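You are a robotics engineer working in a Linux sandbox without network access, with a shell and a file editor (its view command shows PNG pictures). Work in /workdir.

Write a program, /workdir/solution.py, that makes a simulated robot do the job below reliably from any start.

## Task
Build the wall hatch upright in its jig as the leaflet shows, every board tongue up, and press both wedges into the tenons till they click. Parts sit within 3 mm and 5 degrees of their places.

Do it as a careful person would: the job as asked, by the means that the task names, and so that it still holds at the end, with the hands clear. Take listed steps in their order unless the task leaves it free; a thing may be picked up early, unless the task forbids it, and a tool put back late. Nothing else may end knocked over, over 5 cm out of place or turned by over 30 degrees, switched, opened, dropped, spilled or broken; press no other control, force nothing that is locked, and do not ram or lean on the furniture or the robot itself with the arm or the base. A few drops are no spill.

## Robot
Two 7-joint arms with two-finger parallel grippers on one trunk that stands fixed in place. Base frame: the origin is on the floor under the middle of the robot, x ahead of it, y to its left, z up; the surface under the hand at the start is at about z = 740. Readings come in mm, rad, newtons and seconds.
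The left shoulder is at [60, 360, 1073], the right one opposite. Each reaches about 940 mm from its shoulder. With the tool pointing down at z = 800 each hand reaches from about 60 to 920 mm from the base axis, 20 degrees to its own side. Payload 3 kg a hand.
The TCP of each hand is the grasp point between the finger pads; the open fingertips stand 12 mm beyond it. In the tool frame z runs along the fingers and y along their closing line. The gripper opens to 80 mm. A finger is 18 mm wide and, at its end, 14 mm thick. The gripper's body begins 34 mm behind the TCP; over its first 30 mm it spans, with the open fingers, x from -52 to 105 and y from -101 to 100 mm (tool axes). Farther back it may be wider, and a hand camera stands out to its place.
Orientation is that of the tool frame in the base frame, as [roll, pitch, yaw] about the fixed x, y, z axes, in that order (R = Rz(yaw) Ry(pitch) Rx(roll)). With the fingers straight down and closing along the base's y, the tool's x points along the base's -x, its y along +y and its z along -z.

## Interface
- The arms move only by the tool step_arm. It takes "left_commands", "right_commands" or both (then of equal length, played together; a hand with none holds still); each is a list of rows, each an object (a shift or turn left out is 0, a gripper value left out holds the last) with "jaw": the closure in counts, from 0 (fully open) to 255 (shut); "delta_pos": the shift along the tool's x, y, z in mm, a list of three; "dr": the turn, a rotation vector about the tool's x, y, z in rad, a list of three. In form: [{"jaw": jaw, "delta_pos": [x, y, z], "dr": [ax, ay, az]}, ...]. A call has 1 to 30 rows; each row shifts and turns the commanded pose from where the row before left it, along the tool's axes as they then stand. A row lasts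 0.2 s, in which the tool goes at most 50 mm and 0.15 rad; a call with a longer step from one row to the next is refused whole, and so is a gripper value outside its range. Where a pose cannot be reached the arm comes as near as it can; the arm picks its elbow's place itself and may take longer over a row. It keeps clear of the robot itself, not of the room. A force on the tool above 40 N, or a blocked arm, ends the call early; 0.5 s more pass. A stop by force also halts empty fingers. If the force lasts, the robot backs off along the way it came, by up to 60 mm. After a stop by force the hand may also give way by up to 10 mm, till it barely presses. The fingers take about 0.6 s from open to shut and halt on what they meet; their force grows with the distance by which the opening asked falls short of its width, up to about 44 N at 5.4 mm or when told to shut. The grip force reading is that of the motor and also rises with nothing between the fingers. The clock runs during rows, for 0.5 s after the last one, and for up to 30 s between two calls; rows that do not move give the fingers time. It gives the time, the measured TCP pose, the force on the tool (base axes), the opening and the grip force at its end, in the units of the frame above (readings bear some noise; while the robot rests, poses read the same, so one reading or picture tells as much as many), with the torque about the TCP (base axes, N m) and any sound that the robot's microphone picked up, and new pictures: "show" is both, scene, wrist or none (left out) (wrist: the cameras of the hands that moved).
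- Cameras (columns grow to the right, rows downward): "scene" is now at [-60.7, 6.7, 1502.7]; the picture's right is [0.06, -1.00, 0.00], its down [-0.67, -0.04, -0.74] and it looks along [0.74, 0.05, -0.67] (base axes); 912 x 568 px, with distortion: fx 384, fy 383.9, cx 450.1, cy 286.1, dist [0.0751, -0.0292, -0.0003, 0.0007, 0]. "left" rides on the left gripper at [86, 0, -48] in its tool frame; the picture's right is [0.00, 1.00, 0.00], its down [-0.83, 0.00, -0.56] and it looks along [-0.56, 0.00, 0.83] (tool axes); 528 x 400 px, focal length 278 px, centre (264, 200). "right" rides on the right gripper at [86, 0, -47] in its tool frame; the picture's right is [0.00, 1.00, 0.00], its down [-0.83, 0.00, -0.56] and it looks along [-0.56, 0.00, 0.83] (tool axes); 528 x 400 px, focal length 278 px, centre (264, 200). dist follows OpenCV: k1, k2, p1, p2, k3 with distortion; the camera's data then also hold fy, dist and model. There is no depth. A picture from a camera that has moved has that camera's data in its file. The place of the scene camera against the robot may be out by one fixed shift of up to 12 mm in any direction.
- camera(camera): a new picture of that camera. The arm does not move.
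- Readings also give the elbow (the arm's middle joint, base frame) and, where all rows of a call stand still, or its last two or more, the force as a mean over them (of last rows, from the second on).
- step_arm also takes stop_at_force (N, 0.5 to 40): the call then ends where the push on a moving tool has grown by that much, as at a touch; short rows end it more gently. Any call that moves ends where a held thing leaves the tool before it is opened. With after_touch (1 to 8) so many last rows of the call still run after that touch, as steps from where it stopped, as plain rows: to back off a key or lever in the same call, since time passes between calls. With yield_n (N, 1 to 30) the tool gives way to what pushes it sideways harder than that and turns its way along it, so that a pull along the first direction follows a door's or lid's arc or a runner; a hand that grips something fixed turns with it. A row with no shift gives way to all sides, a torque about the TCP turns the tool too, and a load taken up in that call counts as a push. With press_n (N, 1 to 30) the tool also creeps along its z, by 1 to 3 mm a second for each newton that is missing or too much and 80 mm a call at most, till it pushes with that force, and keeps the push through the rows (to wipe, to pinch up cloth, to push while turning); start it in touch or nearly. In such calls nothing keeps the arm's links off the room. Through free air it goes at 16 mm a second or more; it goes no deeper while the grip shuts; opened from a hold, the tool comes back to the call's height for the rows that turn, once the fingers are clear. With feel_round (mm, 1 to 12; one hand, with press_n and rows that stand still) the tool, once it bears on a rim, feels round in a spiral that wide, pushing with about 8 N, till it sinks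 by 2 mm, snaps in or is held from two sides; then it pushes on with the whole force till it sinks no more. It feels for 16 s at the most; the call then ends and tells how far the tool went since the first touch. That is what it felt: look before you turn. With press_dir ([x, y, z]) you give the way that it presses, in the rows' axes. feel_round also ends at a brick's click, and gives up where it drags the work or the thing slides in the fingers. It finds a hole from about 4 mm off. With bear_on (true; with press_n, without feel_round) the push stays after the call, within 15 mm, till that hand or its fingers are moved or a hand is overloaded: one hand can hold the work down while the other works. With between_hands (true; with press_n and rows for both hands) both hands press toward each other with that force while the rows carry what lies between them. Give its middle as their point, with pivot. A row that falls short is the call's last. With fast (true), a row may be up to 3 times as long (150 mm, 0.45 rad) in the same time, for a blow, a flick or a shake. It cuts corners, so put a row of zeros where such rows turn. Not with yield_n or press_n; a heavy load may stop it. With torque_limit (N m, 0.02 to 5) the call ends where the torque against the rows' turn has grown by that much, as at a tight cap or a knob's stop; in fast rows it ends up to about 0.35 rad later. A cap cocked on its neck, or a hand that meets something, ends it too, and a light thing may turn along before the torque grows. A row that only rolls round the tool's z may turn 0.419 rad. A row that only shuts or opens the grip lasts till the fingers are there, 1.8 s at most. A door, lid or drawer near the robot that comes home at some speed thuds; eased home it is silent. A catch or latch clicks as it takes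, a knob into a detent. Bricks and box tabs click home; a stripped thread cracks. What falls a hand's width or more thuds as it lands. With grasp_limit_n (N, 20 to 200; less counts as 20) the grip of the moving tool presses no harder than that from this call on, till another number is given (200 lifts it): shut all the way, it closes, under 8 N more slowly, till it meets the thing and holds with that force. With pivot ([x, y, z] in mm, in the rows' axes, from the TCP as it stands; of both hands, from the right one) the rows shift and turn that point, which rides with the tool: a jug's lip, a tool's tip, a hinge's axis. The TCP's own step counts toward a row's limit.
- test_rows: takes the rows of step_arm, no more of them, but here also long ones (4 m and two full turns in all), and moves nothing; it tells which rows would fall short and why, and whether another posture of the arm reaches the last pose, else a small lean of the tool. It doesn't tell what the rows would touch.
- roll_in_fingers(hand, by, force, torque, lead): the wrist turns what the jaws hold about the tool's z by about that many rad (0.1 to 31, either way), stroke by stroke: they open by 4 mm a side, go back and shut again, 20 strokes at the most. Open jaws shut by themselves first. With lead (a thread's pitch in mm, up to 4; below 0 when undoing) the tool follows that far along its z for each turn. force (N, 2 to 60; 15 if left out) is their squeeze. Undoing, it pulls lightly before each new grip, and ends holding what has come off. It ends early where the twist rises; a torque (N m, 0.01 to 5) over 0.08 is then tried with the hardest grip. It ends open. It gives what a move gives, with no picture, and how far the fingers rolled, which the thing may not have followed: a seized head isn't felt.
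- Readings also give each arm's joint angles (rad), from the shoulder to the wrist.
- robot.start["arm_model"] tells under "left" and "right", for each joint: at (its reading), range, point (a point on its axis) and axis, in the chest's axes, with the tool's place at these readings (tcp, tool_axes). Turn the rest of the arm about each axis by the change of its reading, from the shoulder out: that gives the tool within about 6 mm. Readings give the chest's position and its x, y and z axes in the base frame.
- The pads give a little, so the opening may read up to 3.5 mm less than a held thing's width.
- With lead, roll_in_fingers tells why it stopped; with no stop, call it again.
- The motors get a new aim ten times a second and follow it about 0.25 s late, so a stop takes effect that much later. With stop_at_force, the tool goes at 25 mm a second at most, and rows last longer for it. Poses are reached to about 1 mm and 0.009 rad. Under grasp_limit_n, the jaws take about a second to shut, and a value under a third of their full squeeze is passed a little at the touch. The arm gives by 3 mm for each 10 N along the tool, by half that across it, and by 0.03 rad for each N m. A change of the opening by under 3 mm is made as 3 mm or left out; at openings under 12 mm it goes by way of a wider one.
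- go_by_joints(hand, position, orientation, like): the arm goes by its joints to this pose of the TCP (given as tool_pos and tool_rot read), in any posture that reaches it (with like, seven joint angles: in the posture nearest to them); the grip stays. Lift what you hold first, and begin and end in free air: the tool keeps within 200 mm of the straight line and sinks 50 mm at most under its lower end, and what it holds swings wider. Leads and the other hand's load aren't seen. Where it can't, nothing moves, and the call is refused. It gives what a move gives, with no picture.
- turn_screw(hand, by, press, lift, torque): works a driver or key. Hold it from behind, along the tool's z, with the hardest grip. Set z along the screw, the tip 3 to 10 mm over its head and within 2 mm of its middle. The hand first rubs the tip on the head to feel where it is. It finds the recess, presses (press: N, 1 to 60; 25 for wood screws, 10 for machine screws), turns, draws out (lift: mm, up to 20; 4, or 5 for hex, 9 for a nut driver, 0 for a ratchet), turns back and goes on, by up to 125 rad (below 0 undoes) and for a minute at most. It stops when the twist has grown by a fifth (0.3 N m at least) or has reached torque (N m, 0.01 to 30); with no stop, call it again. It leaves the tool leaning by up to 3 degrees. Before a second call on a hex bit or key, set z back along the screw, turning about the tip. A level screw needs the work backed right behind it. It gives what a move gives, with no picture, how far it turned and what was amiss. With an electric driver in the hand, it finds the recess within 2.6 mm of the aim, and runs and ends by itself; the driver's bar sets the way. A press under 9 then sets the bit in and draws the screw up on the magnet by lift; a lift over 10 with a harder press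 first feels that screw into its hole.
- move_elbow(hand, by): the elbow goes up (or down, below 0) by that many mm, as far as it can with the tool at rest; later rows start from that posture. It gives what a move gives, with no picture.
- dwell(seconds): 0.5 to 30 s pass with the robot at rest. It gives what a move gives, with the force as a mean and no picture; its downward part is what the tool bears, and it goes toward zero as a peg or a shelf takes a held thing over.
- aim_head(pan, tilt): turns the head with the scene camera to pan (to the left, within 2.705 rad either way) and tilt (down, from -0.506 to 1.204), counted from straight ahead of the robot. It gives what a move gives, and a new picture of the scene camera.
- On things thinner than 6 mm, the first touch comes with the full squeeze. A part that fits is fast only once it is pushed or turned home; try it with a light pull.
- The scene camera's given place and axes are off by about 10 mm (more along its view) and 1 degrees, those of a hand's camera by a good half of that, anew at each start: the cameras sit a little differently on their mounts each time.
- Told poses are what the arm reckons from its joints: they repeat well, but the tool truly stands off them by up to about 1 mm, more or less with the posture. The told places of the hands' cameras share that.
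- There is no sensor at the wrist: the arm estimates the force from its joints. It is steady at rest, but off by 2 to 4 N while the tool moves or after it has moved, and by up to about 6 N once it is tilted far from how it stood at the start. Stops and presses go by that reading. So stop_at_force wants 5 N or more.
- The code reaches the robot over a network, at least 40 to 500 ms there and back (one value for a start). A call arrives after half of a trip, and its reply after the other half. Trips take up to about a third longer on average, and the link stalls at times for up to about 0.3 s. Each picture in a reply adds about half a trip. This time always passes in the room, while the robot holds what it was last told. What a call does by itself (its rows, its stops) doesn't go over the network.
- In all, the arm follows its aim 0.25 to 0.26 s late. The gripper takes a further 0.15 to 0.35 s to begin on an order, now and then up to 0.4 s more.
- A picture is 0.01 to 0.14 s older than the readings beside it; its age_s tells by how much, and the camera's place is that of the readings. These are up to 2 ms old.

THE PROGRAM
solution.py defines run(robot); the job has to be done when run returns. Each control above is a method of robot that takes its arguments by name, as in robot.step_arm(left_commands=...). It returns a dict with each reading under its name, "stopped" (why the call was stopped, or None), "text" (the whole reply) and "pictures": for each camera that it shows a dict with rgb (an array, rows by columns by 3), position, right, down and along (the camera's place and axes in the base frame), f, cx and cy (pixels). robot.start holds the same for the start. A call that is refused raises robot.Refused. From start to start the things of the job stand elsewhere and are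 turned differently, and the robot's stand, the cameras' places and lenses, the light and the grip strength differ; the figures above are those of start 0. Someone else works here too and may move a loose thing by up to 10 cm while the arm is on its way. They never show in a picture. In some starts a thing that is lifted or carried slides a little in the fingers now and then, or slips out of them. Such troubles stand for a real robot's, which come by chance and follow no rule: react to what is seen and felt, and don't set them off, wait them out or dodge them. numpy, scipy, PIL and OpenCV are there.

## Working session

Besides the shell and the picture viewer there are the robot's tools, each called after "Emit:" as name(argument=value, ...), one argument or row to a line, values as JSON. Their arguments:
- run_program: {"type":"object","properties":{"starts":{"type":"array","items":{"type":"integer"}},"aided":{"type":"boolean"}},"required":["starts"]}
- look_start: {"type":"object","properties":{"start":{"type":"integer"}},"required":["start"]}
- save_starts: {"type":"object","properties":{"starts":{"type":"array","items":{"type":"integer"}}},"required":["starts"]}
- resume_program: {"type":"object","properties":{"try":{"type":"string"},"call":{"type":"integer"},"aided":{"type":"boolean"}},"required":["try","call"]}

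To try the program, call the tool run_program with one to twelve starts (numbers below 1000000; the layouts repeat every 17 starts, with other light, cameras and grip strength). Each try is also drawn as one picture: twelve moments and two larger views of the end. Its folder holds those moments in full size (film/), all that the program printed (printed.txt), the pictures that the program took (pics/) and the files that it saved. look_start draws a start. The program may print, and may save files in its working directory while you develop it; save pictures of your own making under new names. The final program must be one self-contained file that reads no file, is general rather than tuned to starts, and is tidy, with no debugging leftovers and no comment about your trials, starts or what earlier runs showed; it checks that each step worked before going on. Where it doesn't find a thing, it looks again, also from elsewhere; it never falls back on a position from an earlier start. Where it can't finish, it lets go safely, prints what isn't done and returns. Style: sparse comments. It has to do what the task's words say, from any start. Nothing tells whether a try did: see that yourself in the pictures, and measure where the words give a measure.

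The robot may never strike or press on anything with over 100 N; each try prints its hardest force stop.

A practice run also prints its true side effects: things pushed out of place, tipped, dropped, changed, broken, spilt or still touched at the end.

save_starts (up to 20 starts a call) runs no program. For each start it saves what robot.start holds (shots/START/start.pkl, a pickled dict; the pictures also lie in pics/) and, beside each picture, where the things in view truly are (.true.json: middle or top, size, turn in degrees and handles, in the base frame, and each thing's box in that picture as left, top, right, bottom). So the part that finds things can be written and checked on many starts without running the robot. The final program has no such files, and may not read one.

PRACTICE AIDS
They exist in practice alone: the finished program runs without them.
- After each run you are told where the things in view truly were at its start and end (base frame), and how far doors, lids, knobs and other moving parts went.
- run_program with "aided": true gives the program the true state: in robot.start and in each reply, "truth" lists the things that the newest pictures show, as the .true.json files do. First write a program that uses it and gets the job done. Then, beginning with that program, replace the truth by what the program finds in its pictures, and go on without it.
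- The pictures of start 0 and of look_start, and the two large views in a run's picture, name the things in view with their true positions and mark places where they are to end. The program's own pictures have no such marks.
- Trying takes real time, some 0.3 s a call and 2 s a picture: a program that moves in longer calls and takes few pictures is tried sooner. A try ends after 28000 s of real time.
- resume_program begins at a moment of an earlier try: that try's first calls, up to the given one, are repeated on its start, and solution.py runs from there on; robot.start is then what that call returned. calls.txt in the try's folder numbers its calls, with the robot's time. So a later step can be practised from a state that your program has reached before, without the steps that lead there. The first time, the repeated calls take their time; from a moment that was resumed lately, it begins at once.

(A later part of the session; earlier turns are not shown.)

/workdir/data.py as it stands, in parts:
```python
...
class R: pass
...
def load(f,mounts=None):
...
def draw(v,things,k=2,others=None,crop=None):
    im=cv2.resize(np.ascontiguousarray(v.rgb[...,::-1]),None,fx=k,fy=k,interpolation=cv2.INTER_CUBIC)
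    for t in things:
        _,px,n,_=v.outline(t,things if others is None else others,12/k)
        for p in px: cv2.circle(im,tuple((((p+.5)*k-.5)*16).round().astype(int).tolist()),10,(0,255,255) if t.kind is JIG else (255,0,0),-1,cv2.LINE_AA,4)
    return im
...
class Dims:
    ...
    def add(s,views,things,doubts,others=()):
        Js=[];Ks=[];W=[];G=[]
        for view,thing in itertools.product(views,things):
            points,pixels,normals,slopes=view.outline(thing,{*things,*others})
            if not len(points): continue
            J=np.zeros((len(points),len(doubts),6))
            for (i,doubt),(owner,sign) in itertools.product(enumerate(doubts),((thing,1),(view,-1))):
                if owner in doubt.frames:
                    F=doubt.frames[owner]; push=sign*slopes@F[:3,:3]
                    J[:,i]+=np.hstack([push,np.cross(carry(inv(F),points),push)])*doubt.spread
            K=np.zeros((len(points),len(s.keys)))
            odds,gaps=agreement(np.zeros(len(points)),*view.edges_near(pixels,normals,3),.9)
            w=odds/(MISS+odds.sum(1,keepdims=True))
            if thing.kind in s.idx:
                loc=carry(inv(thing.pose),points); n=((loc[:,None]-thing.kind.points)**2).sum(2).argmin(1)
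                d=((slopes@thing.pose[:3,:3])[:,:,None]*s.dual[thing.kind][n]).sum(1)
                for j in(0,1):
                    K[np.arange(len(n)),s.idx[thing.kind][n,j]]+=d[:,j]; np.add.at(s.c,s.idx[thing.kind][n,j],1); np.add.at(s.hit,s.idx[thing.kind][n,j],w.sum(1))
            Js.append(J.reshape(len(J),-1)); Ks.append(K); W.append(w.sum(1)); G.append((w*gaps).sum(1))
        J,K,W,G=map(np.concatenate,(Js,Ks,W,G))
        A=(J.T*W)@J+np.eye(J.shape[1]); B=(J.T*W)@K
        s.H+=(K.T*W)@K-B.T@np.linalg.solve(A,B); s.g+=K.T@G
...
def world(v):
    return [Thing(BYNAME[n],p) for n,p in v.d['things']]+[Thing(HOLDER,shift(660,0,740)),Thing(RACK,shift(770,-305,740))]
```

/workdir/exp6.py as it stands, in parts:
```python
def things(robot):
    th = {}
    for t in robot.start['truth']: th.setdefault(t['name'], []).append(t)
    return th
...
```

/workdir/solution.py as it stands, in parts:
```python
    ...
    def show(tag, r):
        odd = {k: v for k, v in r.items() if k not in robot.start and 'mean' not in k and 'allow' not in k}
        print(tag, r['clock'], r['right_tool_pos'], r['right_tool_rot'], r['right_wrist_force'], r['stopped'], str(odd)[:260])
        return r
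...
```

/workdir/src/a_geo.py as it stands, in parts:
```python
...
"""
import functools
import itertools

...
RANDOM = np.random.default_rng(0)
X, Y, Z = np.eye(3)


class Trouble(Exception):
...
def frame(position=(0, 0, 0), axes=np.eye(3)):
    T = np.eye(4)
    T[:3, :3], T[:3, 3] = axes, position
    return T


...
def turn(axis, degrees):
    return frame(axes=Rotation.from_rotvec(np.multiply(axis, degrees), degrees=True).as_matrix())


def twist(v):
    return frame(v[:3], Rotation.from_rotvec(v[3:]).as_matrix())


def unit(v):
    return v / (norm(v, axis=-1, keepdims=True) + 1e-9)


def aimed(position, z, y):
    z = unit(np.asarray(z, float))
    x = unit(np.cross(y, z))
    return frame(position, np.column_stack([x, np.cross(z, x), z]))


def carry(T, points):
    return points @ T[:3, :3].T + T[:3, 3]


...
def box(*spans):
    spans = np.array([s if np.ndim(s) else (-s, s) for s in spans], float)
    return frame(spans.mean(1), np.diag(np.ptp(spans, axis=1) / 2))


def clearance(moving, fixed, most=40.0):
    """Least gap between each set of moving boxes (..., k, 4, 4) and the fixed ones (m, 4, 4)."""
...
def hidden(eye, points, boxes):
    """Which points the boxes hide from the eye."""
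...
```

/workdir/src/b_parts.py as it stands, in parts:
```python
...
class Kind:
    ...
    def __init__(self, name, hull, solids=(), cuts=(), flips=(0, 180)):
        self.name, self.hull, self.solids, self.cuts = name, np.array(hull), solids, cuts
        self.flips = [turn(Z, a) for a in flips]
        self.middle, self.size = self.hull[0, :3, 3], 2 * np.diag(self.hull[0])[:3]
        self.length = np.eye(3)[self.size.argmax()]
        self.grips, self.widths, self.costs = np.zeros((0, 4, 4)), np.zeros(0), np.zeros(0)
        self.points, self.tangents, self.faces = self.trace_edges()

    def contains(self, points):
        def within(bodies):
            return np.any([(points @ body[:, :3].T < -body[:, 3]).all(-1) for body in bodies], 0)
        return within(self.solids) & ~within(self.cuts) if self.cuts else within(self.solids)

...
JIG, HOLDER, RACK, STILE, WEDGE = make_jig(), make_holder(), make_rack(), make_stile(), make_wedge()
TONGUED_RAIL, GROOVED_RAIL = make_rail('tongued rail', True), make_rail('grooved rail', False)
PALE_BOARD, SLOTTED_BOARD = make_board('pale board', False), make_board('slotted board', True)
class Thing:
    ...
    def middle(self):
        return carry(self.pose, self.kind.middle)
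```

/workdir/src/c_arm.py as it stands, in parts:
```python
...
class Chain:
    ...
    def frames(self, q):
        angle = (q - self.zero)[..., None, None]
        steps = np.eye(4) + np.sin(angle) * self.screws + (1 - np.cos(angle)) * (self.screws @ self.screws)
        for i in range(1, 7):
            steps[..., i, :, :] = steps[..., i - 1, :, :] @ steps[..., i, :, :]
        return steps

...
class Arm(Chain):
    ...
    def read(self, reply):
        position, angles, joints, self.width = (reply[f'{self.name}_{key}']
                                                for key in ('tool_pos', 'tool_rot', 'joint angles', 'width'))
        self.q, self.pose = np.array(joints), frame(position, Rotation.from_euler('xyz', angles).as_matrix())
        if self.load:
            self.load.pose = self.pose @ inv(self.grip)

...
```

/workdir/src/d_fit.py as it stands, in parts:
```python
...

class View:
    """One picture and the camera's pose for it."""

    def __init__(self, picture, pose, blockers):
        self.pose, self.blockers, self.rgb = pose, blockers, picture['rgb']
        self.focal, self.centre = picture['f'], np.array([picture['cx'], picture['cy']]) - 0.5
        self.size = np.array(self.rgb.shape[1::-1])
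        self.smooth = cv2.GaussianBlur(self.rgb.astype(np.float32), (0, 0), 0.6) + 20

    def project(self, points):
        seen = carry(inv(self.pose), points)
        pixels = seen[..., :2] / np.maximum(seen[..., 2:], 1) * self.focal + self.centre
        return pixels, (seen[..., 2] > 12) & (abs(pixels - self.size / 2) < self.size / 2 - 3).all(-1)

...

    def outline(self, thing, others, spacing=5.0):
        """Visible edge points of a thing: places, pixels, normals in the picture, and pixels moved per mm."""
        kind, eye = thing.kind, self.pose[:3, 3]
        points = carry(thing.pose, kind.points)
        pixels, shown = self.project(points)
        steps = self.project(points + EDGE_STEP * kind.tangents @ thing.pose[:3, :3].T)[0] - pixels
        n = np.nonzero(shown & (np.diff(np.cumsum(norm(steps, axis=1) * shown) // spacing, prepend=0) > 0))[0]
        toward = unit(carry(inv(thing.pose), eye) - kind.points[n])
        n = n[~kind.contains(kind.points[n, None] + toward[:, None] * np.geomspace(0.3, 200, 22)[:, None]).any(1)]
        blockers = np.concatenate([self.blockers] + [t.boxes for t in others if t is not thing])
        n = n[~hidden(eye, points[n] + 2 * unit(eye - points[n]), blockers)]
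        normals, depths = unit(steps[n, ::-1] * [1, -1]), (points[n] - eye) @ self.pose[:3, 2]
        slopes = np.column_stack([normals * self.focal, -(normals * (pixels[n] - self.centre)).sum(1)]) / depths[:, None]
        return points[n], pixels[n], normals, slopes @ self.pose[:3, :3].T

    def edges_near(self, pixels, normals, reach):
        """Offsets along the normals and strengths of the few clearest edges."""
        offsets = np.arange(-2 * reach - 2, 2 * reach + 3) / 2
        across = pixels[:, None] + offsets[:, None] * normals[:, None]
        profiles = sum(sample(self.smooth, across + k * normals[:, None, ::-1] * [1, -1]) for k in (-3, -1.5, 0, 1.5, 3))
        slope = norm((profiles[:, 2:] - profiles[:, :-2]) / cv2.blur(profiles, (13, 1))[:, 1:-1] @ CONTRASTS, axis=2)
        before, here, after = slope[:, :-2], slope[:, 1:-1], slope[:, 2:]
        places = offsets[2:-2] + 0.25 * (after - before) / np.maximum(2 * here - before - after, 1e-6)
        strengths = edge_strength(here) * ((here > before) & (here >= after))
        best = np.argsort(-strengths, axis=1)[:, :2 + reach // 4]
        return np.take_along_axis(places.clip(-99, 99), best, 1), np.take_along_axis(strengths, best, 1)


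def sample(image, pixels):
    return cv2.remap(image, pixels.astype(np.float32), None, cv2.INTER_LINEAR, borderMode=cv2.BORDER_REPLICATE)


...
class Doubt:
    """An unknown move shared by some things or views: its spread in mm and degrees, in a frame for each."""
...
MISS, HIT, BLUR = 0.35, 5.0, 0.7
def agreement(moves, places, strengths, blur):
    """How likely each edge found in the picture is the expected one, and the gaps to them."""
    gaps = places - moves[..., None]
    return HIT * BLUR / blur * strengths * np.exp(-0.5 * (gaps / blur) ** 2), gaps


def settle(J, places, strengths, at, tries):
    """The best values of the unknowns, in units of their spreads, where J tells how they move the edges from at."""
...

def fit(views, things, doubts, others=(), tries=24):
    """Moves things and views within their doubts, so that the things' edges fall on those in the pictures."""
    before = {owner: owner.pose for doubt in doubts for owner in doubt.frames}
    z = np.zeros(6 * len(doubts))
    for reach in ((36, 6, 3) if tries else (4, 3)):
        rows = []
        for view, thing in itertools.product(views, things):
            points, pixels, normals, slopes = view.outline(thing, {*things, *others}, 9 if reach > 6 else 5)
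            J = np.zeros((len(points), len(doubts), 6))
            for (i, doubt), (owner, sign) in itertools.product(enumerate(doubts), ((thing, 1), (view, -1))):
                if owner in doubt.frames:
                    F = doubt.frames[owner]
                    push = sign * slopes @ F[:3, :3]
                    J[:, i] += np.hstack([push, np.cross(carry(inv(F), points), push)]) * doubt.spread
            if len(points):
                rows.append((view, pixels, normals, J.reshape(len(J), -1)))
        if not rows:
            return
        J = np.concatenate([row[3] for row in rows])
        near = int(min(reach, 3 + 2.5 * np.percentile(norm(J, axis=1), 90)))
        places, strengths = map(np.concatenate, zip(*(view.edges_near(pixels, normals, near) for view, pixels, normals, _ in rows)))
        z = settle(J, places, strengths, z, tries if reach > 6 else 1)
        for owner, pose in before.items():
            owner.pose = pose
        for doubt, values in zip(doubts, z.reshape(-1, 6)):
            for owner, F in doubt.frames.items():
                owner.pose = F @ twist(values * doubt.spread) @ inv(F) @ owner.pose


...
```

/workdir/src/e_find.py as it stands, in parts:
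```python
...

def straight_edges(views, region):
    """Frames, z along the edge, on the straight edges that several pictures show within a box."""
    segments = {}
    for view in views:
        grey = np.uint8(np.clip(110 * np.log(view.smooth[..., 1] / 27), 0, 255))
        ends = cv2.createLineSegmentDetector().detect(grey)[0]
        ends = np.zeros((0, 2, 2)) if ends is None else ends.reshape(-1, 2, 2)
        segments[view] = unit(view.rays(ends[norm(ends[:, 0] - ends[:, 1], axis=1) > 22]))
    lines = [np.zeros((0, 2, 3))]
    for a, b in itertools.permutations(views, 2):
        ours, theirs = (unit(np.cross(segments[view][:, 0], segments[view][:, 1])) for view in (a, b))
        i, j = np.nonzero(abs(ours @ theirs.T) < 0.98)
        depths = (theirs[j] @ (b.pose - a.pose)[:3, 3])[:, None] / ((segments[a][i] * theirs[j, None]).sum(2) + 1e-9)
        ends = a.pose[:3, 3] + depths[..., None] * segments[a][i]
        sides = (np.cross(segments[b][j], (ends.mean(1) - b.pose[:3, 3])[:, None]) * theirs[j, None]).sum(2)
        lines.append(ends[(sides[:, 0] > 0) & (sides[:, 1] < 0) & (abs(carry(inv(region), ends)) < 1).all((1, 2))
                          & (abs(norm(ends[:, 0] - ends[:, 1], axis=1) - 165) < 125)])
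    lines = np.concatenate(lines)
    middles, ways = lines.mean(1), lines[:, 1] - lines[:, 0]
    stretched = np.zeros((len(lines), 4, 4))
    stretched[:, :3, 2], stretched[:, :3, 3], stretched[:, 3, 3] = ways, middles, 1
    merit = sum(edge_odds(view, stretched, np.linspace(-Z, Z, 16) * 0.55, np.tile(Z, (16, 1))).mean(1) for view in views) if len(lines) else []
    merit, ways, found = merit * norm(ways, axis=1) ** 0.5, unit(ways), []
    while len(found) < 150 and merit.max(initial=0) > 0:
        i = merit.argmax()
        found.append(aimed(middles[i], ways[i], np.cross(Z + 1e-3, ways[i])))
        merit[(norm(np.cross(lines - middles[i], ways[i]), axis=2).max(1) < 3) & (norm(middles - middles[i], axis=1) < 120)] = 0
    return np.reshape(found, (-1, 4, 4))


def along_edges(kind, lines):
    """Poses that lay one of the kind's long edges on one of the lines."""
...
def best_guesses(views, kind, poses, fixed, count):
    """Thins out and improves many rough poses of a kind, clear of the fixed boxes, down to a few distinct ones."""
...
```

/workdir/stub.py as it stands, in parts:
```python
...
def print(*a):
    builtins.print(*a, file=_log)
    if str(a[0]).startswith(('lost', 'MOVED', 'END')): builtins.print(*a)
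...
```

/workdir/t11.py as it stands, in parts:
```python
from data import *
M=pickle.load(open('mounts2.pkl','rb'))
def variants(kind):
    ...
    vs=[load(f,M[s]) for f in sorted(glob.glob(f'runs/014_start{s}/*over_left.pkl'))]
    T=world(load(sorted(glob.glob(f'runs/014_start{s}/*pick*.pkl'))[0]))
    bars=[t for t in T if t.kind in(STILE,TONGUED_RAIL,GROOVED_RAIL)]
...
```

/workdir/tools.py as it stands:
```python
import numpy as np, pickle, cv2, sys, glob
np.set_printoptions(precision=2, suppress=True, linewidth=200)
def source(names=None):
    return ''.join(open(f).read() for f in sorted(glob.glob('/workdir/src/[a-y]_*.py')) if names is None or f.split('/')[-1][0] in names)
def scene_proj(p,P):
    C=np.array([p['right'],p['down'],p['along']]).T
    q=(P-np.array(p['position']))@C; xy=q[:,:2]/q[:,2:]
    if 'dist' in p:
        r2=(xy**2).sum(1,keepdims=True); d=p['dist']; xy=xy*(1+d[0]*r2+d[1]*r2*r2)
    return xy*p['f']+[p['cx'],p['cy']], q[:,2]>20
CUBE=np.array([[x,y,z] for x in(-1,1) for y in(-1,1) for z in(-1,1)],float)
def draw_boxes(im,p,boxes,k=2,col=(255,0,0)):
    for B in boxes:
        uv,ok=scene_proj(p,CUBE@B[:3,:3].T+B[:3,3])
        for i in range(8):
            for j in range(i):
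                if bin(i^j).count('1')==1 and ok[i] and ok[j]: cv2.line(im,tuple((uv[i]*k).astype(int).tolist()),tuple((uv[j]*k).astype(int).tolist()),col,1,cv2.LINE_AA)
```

```bash
cd /workdir && python - <<'E'
s=open('src/d_fit.py').read()
i=s.index('    def outline('); j=s.index('    def edges_near')
s=s[:i]+'''    def outline(self, thing, others, spacing=5.0):
        """The edge points of a thing that this view should show."""
        kind, eye = thing.kind, self.pose[:3, 3]
        points = carry(thing.pose, kind.points)
        pixels, shown = self.project(points)
        steps = self.project(points + EDGE_STEP * kind.tangents @ thing.pose[:3, :3].T)[0] - pixels
        n = np.nonzero(shown & (np.diff(np.cumsum(norm(steps, axis=1) * shown) // spacing, prepend=0) > 0))[0]
        toward = unit(carry(inv(thing.pose), eye) - kind.points[n])
        n = n[~kind.contains(kind.points[n, None] + toward[:, None] * np.geomspace(0.3, 200, 22)[:, None]).any(1)]
        blockers = np.concatenate([self.blockers] + [t.boxes for t in others if t is not thing])
        n = n[~hidden(eye, points[n] + 2 * unit(eye - points[n]), blockers)]
        normals, depths = unit(steps[n, ::-1] * [1, -1]), (points[n] - eye) @ self.pose[:3, 2]
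        slopes = np.column_stack([normals * self.focal, -(normals * (pixels[n] - self.centre)).sum(1)]) / depths[:, None]
        rim = (kind.faces[n] @ carry(inv(thing.pose), eye) < (kind.faces[n] @ kind.points[n, :, None])[..., 0]).any(1)
        return Outline(points[n], pixels[n], normals, slopes @ self.pose[:3, :3].T, abs(kind.tangents[n] @ kind.length) > 0.9, rim)

'''+s[j:]
s=s.replace('''class View:''','''Outline = collections.namedtuple('Outline', 'points pixels normals pixels_per_mm lengthwise rim')


class View:''')
i=s.index('def fit(')
s=s[:i]+'''def motion(points, owner, doubts):
    """How points that ride with an owner move for each unknown: (points, 3, unknowns)."""
    moves = np.zeros((len(points), 3, len(doubts), 6))
    for i, doubt in enumerate(doubts):
        if owner in doubt.frames:
            axes, origin = doubt.frames[owner][:3, :3], doubt.frames[owner][:3, 3]
            moves[:, :, i, :3], moves[:, :, i, 3:] = axes, np.cross(axes.T, (points - origin)[:, None]).swapaxes(1, 2)
            moves[:, :, i] *= doubt.spread
    return moves.reshape(len(points), 3, 6 * len(doubts))


def sensitivity(view, thing, line, doubts):
    """How many pixels each point of an outline moves for each unknown."""
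    return (line.pixels_per_mm[:, None] @ (motion(line.points, thing, doubts) - motion(line.points, view, doubts)))[:, 0]


def fit(views, things, doubts, others=(), tries=24):
    """Moves things and views within their doubts, so that the things' edges fall on those in the pictures."""
    before = {owner: owner.pose for doubt in doubts for owner in doubt.frames}
    z = np.zeros(6 * len(doubts))
    for reach in (36, 6, 3):
        lines = [(view, thing, view.outline(thing, {*things, *others}, 9 if reach > 6 else 5)) for view in views for thing in things]
        lines = [row for row in lines if len(row[2].points)]
        if not lines:
            return
        J = np.concatenate([sensitivity(*row, doubts) for row in lines])
        near = int(min(reach, 3 + 2.5 * np.percentile(norm(J, axis=1), 90)))
        places, strengths = map(np.concatenate, zip(*(view.edges_near(line.pixels, line.normals, near) for view, _, line in lines)))
        z = settle(J, places, strengths, z, tries if reach > 6 else 1)
        for owner, pose in before.items():
            owner.pose = pose
        for doubt, values in zip(doubts, z.reshape(-1, 6)):
            for owner, F in doubt.frames.items():
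                owner.pose = F @ twist(values * doubt.spread) @ inv(F) @ owner.pose


def evidence(views, thing, others=()):
    """Log odds, for each visible edge point of a thing, that the pictures show an edge there."""
    odds, lengthwise, rim = [np.zeros(0)], [np.zeros(0, bool)], [np.zeros(0, bool)]
    for view in views:
        line = view.outline(thing, others)
        if len(line.points):
            odds.append(np.log(MISS + agreement(np.zeros(len(line.points)), *view.edges_near(line.pixels, line.normals, 3), BLUR)[0].sum(1)))
            lengthwise.append(line.lengthwise)
            rim.append(line.rim)
    return map(np.concatenate, (odds, lengthwise, rim))
'''
open('src/d_fit.py','w').write(s)
s=open('src/a_geo.py').read()
s=s.replace("import functools\n","import collections\nimport functools\n")
open('src/a_geo.py','w').write(s)
s=open('data.py').read()
s=s.replace("_,px,n,_=v.outline(t,things if others is None else others,12/k)","px=v.outline(t,things if others is None else others,12/k).pixels").replace("points,pixels,normals,slopes=view.outline(thing,{*things,*others})","points,pixels,normals,slopes=view.outline(thing,{*things,*others})[:4]")
open('data.py','w').write(s)
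E
cat > t12.py <<'E'
# pick views: true and displaced fits
from data import *
M=pickle.load(open('mounts2.pkl','rb')); out=[]
def raw(views,t,O):
    r=[]
    for v in views:
        L=v.outline(t,O)
        if len(L.points):
            p,s=v.edges_near(L.pixels,L.normals,3); r.append((p,s,L.lengthwise,L.rim))
    return [np.concatenate(c) for c in zip(*r)] if r else None
for s in range(2,14):
    for f in sorted(glob.glob(f'runs/014_start{s}/*pick*.pkl')):
        v=load(f,M[s]); T=world(v); tcp=v.tool[:3,3]-Z*55
        t=min(T[1:-2],key=lambda t:np.maximum(abs(carry(inv(t.pose),tcp)-t.kind.middle)-t.kind.size/2,0).sum()); P=t.pose
        for k in range(7):
            a=RANDOM.uniform(0,7); d=RANDOM.uniform(15,90)
            way=np.array([np.cos(a),np.sin(a),0]) if k>2 or t.kind is WEDGE else P[:3,:3]@t.kind.length*(-1)**k
            t.pose=P; F=frame(t.middle)
            t.pose=frame(way*d*(k>0))@F@twist(RANDOM.normal(size=6)*[1,1,.5,.005,.005,.01 if k<3 else .1])@inv(F)@P
            fit([v],[t],[Doubt(((2.5,2.5,1),(.7,.7,1.2)),(t,frame(t.middle)))],T,tries=12)
            c=carry(t.kind.hull[0],CUBE); err=norm(carry(t.pose,c)-carry(P,c),axis=1).max()
            out.append((t.kind.name,k,err,raw([v],t,T),f))
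pickle.dump(out,open('ev_pick.pkl','wb'))
E
cat > t13.py <<'E'
from tools import *
out=pickle.load(open(sys.argv[1],'rb'))
def q(v): return np.percentile(v,[0,5,50,95,100]).round(2) if len(v) else ''
def measure(r,thr,blur,sel):
    p,s,lw,rim=r; slope=.012+.05*s/(1-s+1e-9)
    hit=((slope/(slope+thr))*(s>0)*np.exp(-.5*(p/blur)**2)).max(1)
    m=sel(lw,rim); return hit[m].mean() if m.sum()>5 else np.nan
for thr,blur in((.05,1),(.12,1)):
  for nm,sel in(('rimlong',lambda l,r:l&r),('rimcross',lambda l,r:~l&r),('all',lambda l,r:l|True)):
    print(thr,blur,nm)
    for kind in sorted({o[0] for o in out}):
        rows=[o for o in out if o[0]==kind and o[3] is not None]
        g=lambda c:[x for x in(measure(o[3],thr,blur,sel) for o in rows if c(o)) if np.isfinite(x)]
        print('   %-14s'%kind,q(g(lambda o:o[1]==0)),'slid',q(g(lambda o:o[1] in(1,2) and o[2]>8)),'moved',q(g(lambda o:o[1]>2 and o[2]>8)))
for kind in sorted({o[0] for o in out}): print(kind,q([o[2] for o in out if o[0]==kind and o[1]==0]))
E
time python t12.py; python t13.py ev_pick.pkl
```

```text
0.05 1 rimlong
   grooved rail   [0.59 0.59 0.59 0.6  0.6 ] slid [0.54 0.55 0.59 0.6  0.6 ] moved [0.02 0.03 0.09 0.19 0.21]
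   pale board     [0.55 0.62 0.74 0.78 0.79] slid [0.55 0.62 0.75 0.78 0.79] moved [0.01 0.05 0.23 0.57 0.76]
   slotted board  [0.67 0.67 0.67 0.67 0.68] slid [0.66 0.66 0.66 0.7  0.71] moved [0.04 0.05 0.09 0.53 0.68]
   stile          [0.58 0.59 0.68 0.74 0.77] slid [0.31 0.32 0.55 0.69 0.74] moved [0.02 0.04 0.15 0.63 0.69]
   tongued rail   [0.45 0.47 0.56 0.62 0.63] slid [0.43 0.45 0.53 0.58 0.61] moved [0.09 0.1  0.19 0.5  0.6 ]
   wedge          [0.59 0.6  0.65 0.71 0.72] slid [0.09 0.09 0.14 0.32 0.34] moved [0.   0.01 0.08 0.24 0.26]
0.05 1 rimcross
   grooved rail    slid [0.02 0.02 0.03 0.07 0.07] moved [0.03 0.03 0.06 0.08 0.08]
   pale board     [0.24 0.28 0.42 0.51 0.53] slid [0.   0.01 0.25 0.4  0.45] moved [0.   0.   0.16 0.48 0.83]
   slotted board   slid [0.16 0.17 0.26 0.41 0.42] moved [0.   0.   0.12 0.24 0.26]
   stile          [0.41 0.42 0.52 0.67 0.73] slid [0.04 0.04 0.14 0.32 0.62] moved [0.   0.02 0.18 0.33 0.61]
   tongued rail   [0.52 0.57 0.67 0.74 0.74] slid [0.08 0.1  0.18 0.43 0.45] moved [0.05 0.08 0.23 0.43 0.48]
   wedge          [0.63 0.64 0.68 0.72 0.73] slid [0.02 0.03 0.14 0.26 0.28] moved [0.   0.   0.08 0.27 0.3 ]
0.05 1 all
   grooved rail   [0.59 0.59 0.59 0.6  0.6 ] slid [0.42 0.42 0.46 0.58 0.59] moved [0.03 0.03 0.11 0.19 0.21]
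   pale board     [0.54 0.55 0.64 0.68 0.68] slid [0.49 0.53 0.63 0.68 0.68] moved [0.02 0.04 0.23 0.55 0.68]
   slotted board  [0.66 0.66 0.67 0.68 0.68] slid [0.63 0.63 0.66 0.67 0.67] moved [0.04 0.04 0.07 0.51 0.64]
   stile          [0.57 0.58 0.67 0.71 0.74] slid [0.19 0.21 0.5  0.63 0.66] moved [0.02 0.04 0.16 0.6  0.64]
   tongued rail   [0.46 0.46 0.52 0.6  0.6 ] slid [0.33 0.33 0.4  0.51 0.55] moved [0.1  0.14 0.21 0.42 0.5 ]
   wedge          [0.59 0.59 0.62 0.65 0.65] slid [0.09 0.09 0.16 0.31 0.33] moved [0.   0.01 0.11 0.24 0.27]
0.12 1 rimlong
   grooved rail   [0.41 0.41 0.41 0.41 0.41] slid [0.36 0.37 0.41 0.42 0.42] moved [0.01 0.01 0.05 0.11 0.13]
   pale board     [0.43 0.49 0.59 0.65 0.66] slid [0.44 0.49 0.6  0.64 0.67] moved [0.   0.03 0.15 0.44 0.63]
   slotted board  [0.51 0.51 0.51 0.51 0.51] slid [0.5  0.5  0.5  0.53 0.53] moved [0.03 0.03 0.06 0.39 0.52]
   stile          [0.38 0.38 0.48 0.57 0.59] slid [0.2  0.21 0.38 0.53 0.59] moved [0.01 0.02 0.08 0.45 0.49]
   tongued rail   [0.29 0.3  0.38 0.44 0.45] slid [0.27 0.29 0.36 0.41 0.44] moved [0.05 0.06 0.12 0.35 0.43]
   wedge          [0.44 0.44 0.49 0.53 0.54] slid [0.05 0.05 0.08 0.21 0.23] moved [0.   0.   0.04 0.14 0.15]
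0.12 1 rimcross
   grooved rail    slid [0.01 0.01 0.02 0.03 0.04] moved [0.01 0.02 0.03 0.04 0.04]
   pale board     [0.14 0.17 0.25 0.32 0.33] slid [0.   0.01 0.16 0.3  0.32] moved [0.   0.   0.11 0.37 0.68]
   slotted board   slid [0.09 0.09 0.17 0.3  0.31] moved [0.   0.   0.07 0.18 0.2 ]
   stile          [0.27 0.28 0.34 0.48 0.57] slid [0.02 0.02 0.08 0.17 0.51] moved [0.   0.01 0.11 0.2  0.49]
   tongued rail   [0.35 0.41 0.51 0.59 0.6 ] slid [0.04 0.06 0.11 0.31 0.32] moved [0.03 0.05 0.16 0.34 0.37]
   wedge          [0.44 0.45 0.49 0.53 0.53] slid [0.01 0.02 0.07 0.15 0.17] moved [0.   0.   0.04 0.17 0.19]
0.12 1 all
   grooved rail   [0.41 0.41 0.42 0.42 0.42] slid [0.28 0.28 0.32 0.41 0.42] moved [0.02 0.02 0.06 0.11 0.13]
   pale board     [0.39 0.41 0.48 0.53 0.53] slid [0.36 0.39 0.47 0.52 0.54] moved [0.01 0.03 0.16 0.4  0.53]
   slotted board  [0.49 0.49 0.51 0.52 0.52] slid [0.47 0.47 0.5  0.51 0.51] moved [0.02 0.02 0.05 0.38 0.48]
   stile          [0.37 0.38 0.47 0.55 0.57] slid [0.12 0.14 0.33 0.48 0.51] moved [0.01 0.02 0.09 0.42 0.46]
   tongued rail   [0.31 0.31 0.36 0.43 0.44] slid [0.21 0.22 0.27 0.36 0.39] moved [0.06 0.08 0.13 0.28 0.36]
   wedge          [0.41 0.42 0.44 0.47 0.47] slid [0.05 0.06 0.09 0.21 0.22] moved [0.   0.   0.06 0.14 0.16]
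grooved rail [3.56 3.56 3.59 3.62 3.62]
pale board [1.3  1.42 2.06 2.61 2.7 ]
slotted board [1.98 2.01 2.27 2.53 2.56]
stile [1.55 1.58 2.15 2.97 3.89]
tongued rail [1.92 2.15 2.81 3.52 3.64]
wedge [1.05 1.08 1.37 1.66 1.69]
real	0m15.273s
user	0m28.662s
sys	0m0.220s
```

```bash
cd /workdir && python - <<'E'
s=open('src/d_fit.py').read()
i=s.index('def evidence(')
s=s[:i]+'''def evidence(views, thing, others):
    """The log odds that the pictures show a thing's edges, and how clearly its long and its short edges show, from 0 to 1."""
    hits, lengthwise = [np.zeros(0)], [np.zeros(0, bool)]
    for view in views:
        line = view.outline(thing, others)
        if len(line.points):
            hits.append(agreement(np.zeros(len(line.points)), *view.edges_near(line.pixels, line.normals, 3), 1.0)[0].max(1) / (HIT * BLUR))
            lengthwise.append(line.lengthwise)
    hits, lengthwise = np.concatenate(hits), np.concatenate(lengthwise)
    return np.log(MISS + HIT / 2 * hits).sum(), *(hits[n].mean() if n.sum() > 9 else np.nan for n in (lengthwise, ~lengthwise))
'''
open('src/d_fit.py','w').write(s)
s=open('src/e_find.py').read()
s+='''

def identify(views, guess, kinds, others):
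    """The best reading of a rough guess: as any look-alike kind, either way round."""
    readings = []
    for kind, half_turn in itertools.product(kinds, [np.eye(4)] + [turn(axis, 180) for axis in (X, Y, Z)]):
        if sorted(kind.size)[:2] == sorted(guess.kind.size)[:2]:
            thing = Thing(kind, guess.pose @ guess.kind.core @ half_turn @ inv(kind.core))
            if not any(t.kind is kind and gap_between(t, thing.pose) < 5 for t in readings):
                readings.append(thing)
    for thing in readings:
        refit(views, thing, others)
    return max(readings, key=lambda thing: evidence(views, thing, others)[0])


def refit(views, thing, others, mm=1.5):
    turns = np.degrees(mm / np.where(thing.kind.length, 20, thing.kind.size.max() / 2))
    fit(views, [thing], [Doubt((mm, turns), (thing, thing.pose @ frame(thing.kind.middle)))], others, tries=6)


def gap_between(thing, pose):
    """How far a thing's corners are from where they would be at another pose."""
    corners = carry(thing.kind.hull[0], CORNERS)
    return min(norm(carry(thing.pose @ flip, corners) - carry(pose, corners), axis=1).max() for flip in thing.kind.flips)


def find_part(views, kinds, known, bench, region):
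    """The likeliest part of one of the kinds in the pictures, besides the known things."""
    fixed, guesses = np.concatenate([[bench]] + [t.boxes for t in known]), []
    for kind in kinds:
        seeds = along_edges(kind, straight_edges(views, region, kind.size.max(), fixed[1:]))
        guesses += [Thing(kind, pose) for pose in best_guesses(views, kind, seeds, fixed, 3)]
    for guess in guesses:
        refit(views, guess, known)
    if guesses:
        return identify(views, max(guesses, key=lambda guess: evidence(views, guess, known)[0]), kinds, known)
'''
s=s.replace("def straight_edges(views, region):","def straight_edges(views, region, longest, taken):").replace("(abs(norm(ends[:, 0] - ends[:, 1], axis=1) - 165) < 125)","(abs(norm(ends[:, 0] - ends[:, 1], axis=1) - 0.55 * longest - 10) < 0.45 * longest - 3)")
s=s.replace("""    lines = np.concatenate(lines)
""","""    lines = np.concatenate(lines)
    lines = lines[(clearance(np.eye(4) * 0.1 + lines[:, :, None, [0, 1, 2, 2], None] * [0, 0, 0, 1], taken, 5.0) > 2) | (clearance(np.eye(4) * 0.1 + lines[:, 1:, None, [0, 1, 2, 2], None] * [0, 0, 0, 1], taken, 5.0) > 2)[:, :1].repeat(2, 1)].reshape(-1, 2, 3) if 0 else lines[(depth_in(lines, taken) < -2).any(1)]
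""")
s=s.replace("""(clearance(np.eye(4) * 0.1 + lines[:, :, None, [0, 1, 2, 2], None] * [0, 0, 0, 1], taken, 5.0) > 2) | (clearance(np.eye(4) * 0.1 + lines[:, 1:, None, [0, 1, 2, 2], None] * [0, 0, 0, 1], taken, 5.0) > 2)[:, :1].repeat(2, 1)].reshape(-1, 2, 3) if 0 else lines[""","")
open('src/e_find.py','w').write(s)
s=open('src/a_geo.py').read()
s=s.replace("X, Y, Z = np.eye(3)\n","X, Y, Z = np.eye(3)\nCORNERS = np.array(list(itertools.product((-1, 1), repeat=3)))\n")
s+='''

def depth_in(points, boxes):
    """How deep each point lies in any of the boxes; below zero outside."""
    depths = [((1 - abs(carry(inv(B), points))) * norm(B[:3, :3], axis=0)).min(-1) for B in boxes]
    return np.max([np.full(points.shape[:-1], -np.inf), *depths], 0)
'''
open('src/a_geo.py','w').write(s)
s=open('src/b_parts.py').read()
s=s.replace("""        self.length = np.eye(3)[self.size.argmax()]
""","""        self.length = np.eye(3)[self.size.argmax()]
        self.core = aimed(self.middle, self.length, X + Y / 1e6)
""")
open('src/b_parts.py','w').write(s)
E
grep -n "depth_in" src/e_find.py
cat > t14.py <<'E'
from data import *
M=pickle.load(open('mounts2.pkl','rb'))
BENCH=box((400,1300),900,(0,740)); REGION=box((560,1100),650,(735,1080))
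def show(tag,t,vs,known,T,t0):
    if t is None: print(tag,None); return
    g=min([gap_between(t,u.pose) for u in T if u.kind is t.kind]); print(tag,'%-14s'%t.kind.name,t.middle.round(),'gap %.1f'%g,'%d %.2f %.2f'%evidence(vs,t,known),'%.1fs'%(time.time()-t0))
for s in map(int,sys.argv[1:]):
    T=world(load(sorted(glob.glob(f'runs/014_start{s}/*pick*.pkl'))[0]))
    vs=[load(f,M[s]) for f in sorted(glob.glob(f'runs/014_start{s}/*over_left.pkl'))]
    known=[t for t in T if t.kind not in(STILE,TONGUED_RAIL,GROOVED_RAIL)]; wanted=[STILE,STILE,TONGUED_RAIL,GROOVED_RAIL]
    while wanted:
        t0=time.time(); t=find_part(vs,set(wanted),known,BENCH,REGION); show(s,t,vs,known,T,t0); known.append(t); wanted.remove(t.kind)
    for k in (STILE,GROOVED_RAIL,PALE_BOARD,WEDGE): t0=time.time(); show('   false',find_part(vs,[k],known,BENCH,REGION),vs,known,T,t0)
    vs=[load(f,M[s]) for f in sorted(glob.glob(f'runs/014_start{s}/*over_right.pkl'))]
    for i in RANDOM.choice([i for i,t in enumerate(T) if t.kind is PALE_BOARD],2,replace=False):
        known=T[:i]+T[i+1:]; t0=time.time(); show('   board',find_part(vs,[PALE_BOARD],known,BENCH,REGION),vs,known,T,t0)
    t0=time.time(); show('   false',find_part(vs,[PALE_BOARD],T,BENCH,REGION),vs,T,T,t0)
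E
python t14.py 2 3 7 11
```

```text
79:    lines = lines[(depth_in(lines, taken) < -2).any(1)]
2 tongued rail   [792. 209. 757.] gap 2.6 520 0.53 0.48 3.8s
2 stile          [782. 275. 754.] gap 2.0 367 0.59 0.40 1.5s
2 stile          [829. 360. 754.] gap 1.5 318 0.54 0.47 1.5s
2 grooved rail   [ 788.  270. 1084.] gap 489.1 4 0.47 nan 0.5s
   false stile          [998. 159. 956.] gap 363.8 10 0.52 0.18 0.7s
   false grooved rail   [669. 676. 883.] gap 410.8 5 0.70 0.35 0.5s
   false pale board     [1057.  211.  791.] gap 545.4 64 0.43 0.43 0.8s
   false wedge          [1043.  415.  766.] gap 563.7 34 0.64 0.35 0.5s
   board pale board     [ 770. -304.  777.] gap 50.2 242 0.55 0.23 1.4s
   board pale board     [ 770. -305.  778.] gap 49.9 270 0.57 0.24 0.7s
   false pale board     [ 631. -731.  815.] gap 459.4 1 nan nan 0.4s
3 tongued rail   [734. 212. 757.] gap 2.0 736 0.61 0.64 3.3s
3 stile          [769. 276. 753.] gap 1.6 475 0.69 0.50 1.7s
3 stile          [764. 363. 753.] gap 1.9 446 0.63 0.57 1.8s
3 grooved rail   [751. 450. 756.] gap 2.3 429 0.65 0.58 0.7s
   false stile          [977. 303. 763.] gap 328.3 171 0.52 0.31 1.0s
   false grooved rail   [978. 302. 761.] gap 419.9 205 0.53 0.34 0.7s
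   false pale board     [989. 239. 789.] gap 558.5 258 0.47 0.52 0.8s
   false wedge          [1044.  446.  804.] gap 596.9 32 0.65 0.45 0.5s
   board pale board     [921.  75. 877.] gap 451.8 23 0.58 0.55 1.2s
   board pale board     [917.  69. 881.] gap 448.4 24 0.61 0.49 0.5s
   false pale board     [918.  69. 881.] gap 448.9 23 0.61 0.48 0.5s
7 tongued rail   [742. 193. 756.] gap 3.0 577 0.53 0.54 3.0s
7 stile          [760. 344. 752.] gap 2.4 321 0.53 0.50 1.5s
7 stile          [820. 261. 753.] gap 1.9 317 0.55 0.44 1.4s
7 grooved rail   [736. 414. 755.] gap 2.6 294 0.55 0.48 0.6s
   false stile          [ 765.  473. 1054.] gap 375.6 -2 0.36 nan 0.7s
   false grooved rail   [826. 521. 984.] gap 342.4 99 0.58 0.29 0.5s
   false pale board     [ 812.  312. 1082.] gap 770.1 31 0.51 0.39 0.5s
   false wedge          [1049.  481.  786.] gap 621.3 31 0.53 0.39 0.4s
   board pale board     [ 647. -305.  773.] gap 8.3 462 0.51 0.29 1.5s
   board pale board     [ 720. -304.  782.] gap 57.9 381 0.57 0.22 0.7s
   false pale board     [ 836. -303.  783.] gap 23.6 325 0.50 0.19 0.7s
11 tongued rail   [748. 197. 757.] gap 1.9 767 0.65 0.66 2.9s
11 stile          [758. 270. 753.] gap 1.3 483 0.68 0.49 1.5s
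11 stile          [738. 342. 753.] gap 1.4 474 0.66 0.57 1.5s
11 grooved rail   [1065.  154.  784.] gap 487.0 140 0.61 0.51 0.6s
   false stile          [954. 263. 931.] gap 407.4 11 0.38 0.43 0.7s
   false grooved rail   [740. 428. 761.] gap 33.8 104 0.42 0.28 0.6s
   false pale board     [1041.  195.  772.] gap 530.0 241 0.57 0.51 0.7s
   false wedge          [1022.  401.  799.] gap 544.2 58 0.76 0.49 0.5s
   board pale board     [1023.   56.  854.] gap 432.2 19 0.62 0.51 1.2s
   board pale board     [1025.   58.  853.] gap 434.2 23 0.65 0.57 0.5s
   false pale board     [1023.   56.  854.] gap 432.2 21 0.65 0.52 0.5s
```

```bash
cd /workdir && cat > t15.py <<'E'
from data import *
M=pickle.load(open('mounts2.pkl','rb')); R={}
def chroma(c): l=np.log(c); return np.stack([l[...,0]-l[...,1],l[...,1]-l[...,2],l.mean(-1)],-1)
for s in range(2,14):
    T=world(load(sorted(glob.glob(f'runs/014_start{s}/*pick*.pkl'))[0]))
    for f in sorted(glob.glob(f'runs/014_start{s}/*over*.pkl')+glob.glob(f'runs/014_start{s}/*calib*.pkl')):
        v=load(f,M[s]); eye=v.pose[:3,3]
        P=np.c_[RANDOM.uniform([600,-500],[980,500],(2000,2)),np.full(2000,740.)]; px,ok=v.project(P)
        B=np.concatenate([v.blockers]+[t.boxes for t in T]); ok&=~hidden(eye,P+Z,B)
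        c=chroma(sample(v.smooth,px[ok][None])[0]); tab=np.median(c,0); R.setdefault('table',[]).append(c-tab); R.setdefault('abs',[]).append(tab[None])
        if 'over_left' in f:
            P=RANDOM.uniform([1080,250,780],[1130,450,900],(300,3)); px,ok=v.project(P)
            if ok.any(): R.setdefault('leaflet',[]).append(chroma(sample(v.smooth,px[ok][None])[0])-tab)
        for t in T:
            P=carry(t.pose@t.kind.hull[0],RANDOM.uniform(-.75,.75,(100,3))); px,ok=v.project(P)
            ok&=~hidden(eye,P,np.concatenate([v.blockers]+[u.boxes for u in T if u is not t]))
            if ok.any(): R.setdefault(t.kind.name,[]).append(chroma(sample(v.smooth,px[ok][None])[0])-tab)
for k,c in R.items(): print('%-14s'%k,*np.percentile(np.concatenate(c),[2,15,50,85,98],axis=0).T)
E
python t15.py
```

```text
table          [-0.04 -0.01  0.    0.01  0.04] [-0.03 -0.01  0.    0.01  0.03] [-0.82 -0.29  0.    0.09  0.18]
abs            [0.02 0.03 0.07 0.11 0.12] [0.09 0.1  0.13 0.17 0.19] [4.92 5.   5.09 5.16 5.24]
jig            [-0.22 -0.21 -0.18 -0.14 -0.12] [-0.07 -0.05 -0.04 -0.02 -0.01] [-1.17 -0.98 -0.53 -0.4  -0.34]
tongued rail   [0.12 0.14 0.15 0.16 0.18] [-0.03 -0.02 -0.    0.01  0.03] [-0.82 -0.64 -0.45 -0.29 -0.2 ]
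stile          [0.07 0.08 0.1  0.12 0.16] [-0.    0.01  0.03  0.04  0.06] [-1.2  -0.64 -0.14 -0.06  0.01]
pale board     [-0.02 -0.    0.01  0.03  0.05] [-0.03 -0.01  0.01  0.03  0.07] [-0.43 -0.27 -0.1   0.09  0.21]
slotted board  [0.09 0.11 0.13 0.15 0.17] [-0.03 -0.01  0.01  0.03  0.05] [-1.06 -0.87 -0.7  -0.54 -0.4 ]
wedge          [-0.03  0.08  0.11  0.14  0.16] [-0.04 -0.03  0.    0.04  0.06] [-1.24 -1.03 -0.78 -0.6  -0.53]
wedge holder   [-0.22 -0.2  -0.19 -0.18 -0.1 ] [-0.07 -0.06 -0.05 -0.04 -0.02] [-1.05 -0.71 -0.55 -0.47 -0.41]
board rack     [-0.18 -0.16 -0.15 -0.11  0.01] [-0.07 -0.06 -0.04 -0.02  0.  ] [-1.13 -1.04 -0.96 -0.85 -0.76]
grooved rail   [0.07 0.08 0.1  0.14 0.15] [0.01 0.02 0.03 0.05 0.06] [-0.67 -0.51 -0.15 -0.03  0.04]
leaflet        [-0.11 -0.07 -0.05 -0.03  0.01] [-0.12 -0.1  -0.09 -0.06 -0.02] [-0.45 -0.05  0.29  0.37  0.44]
```

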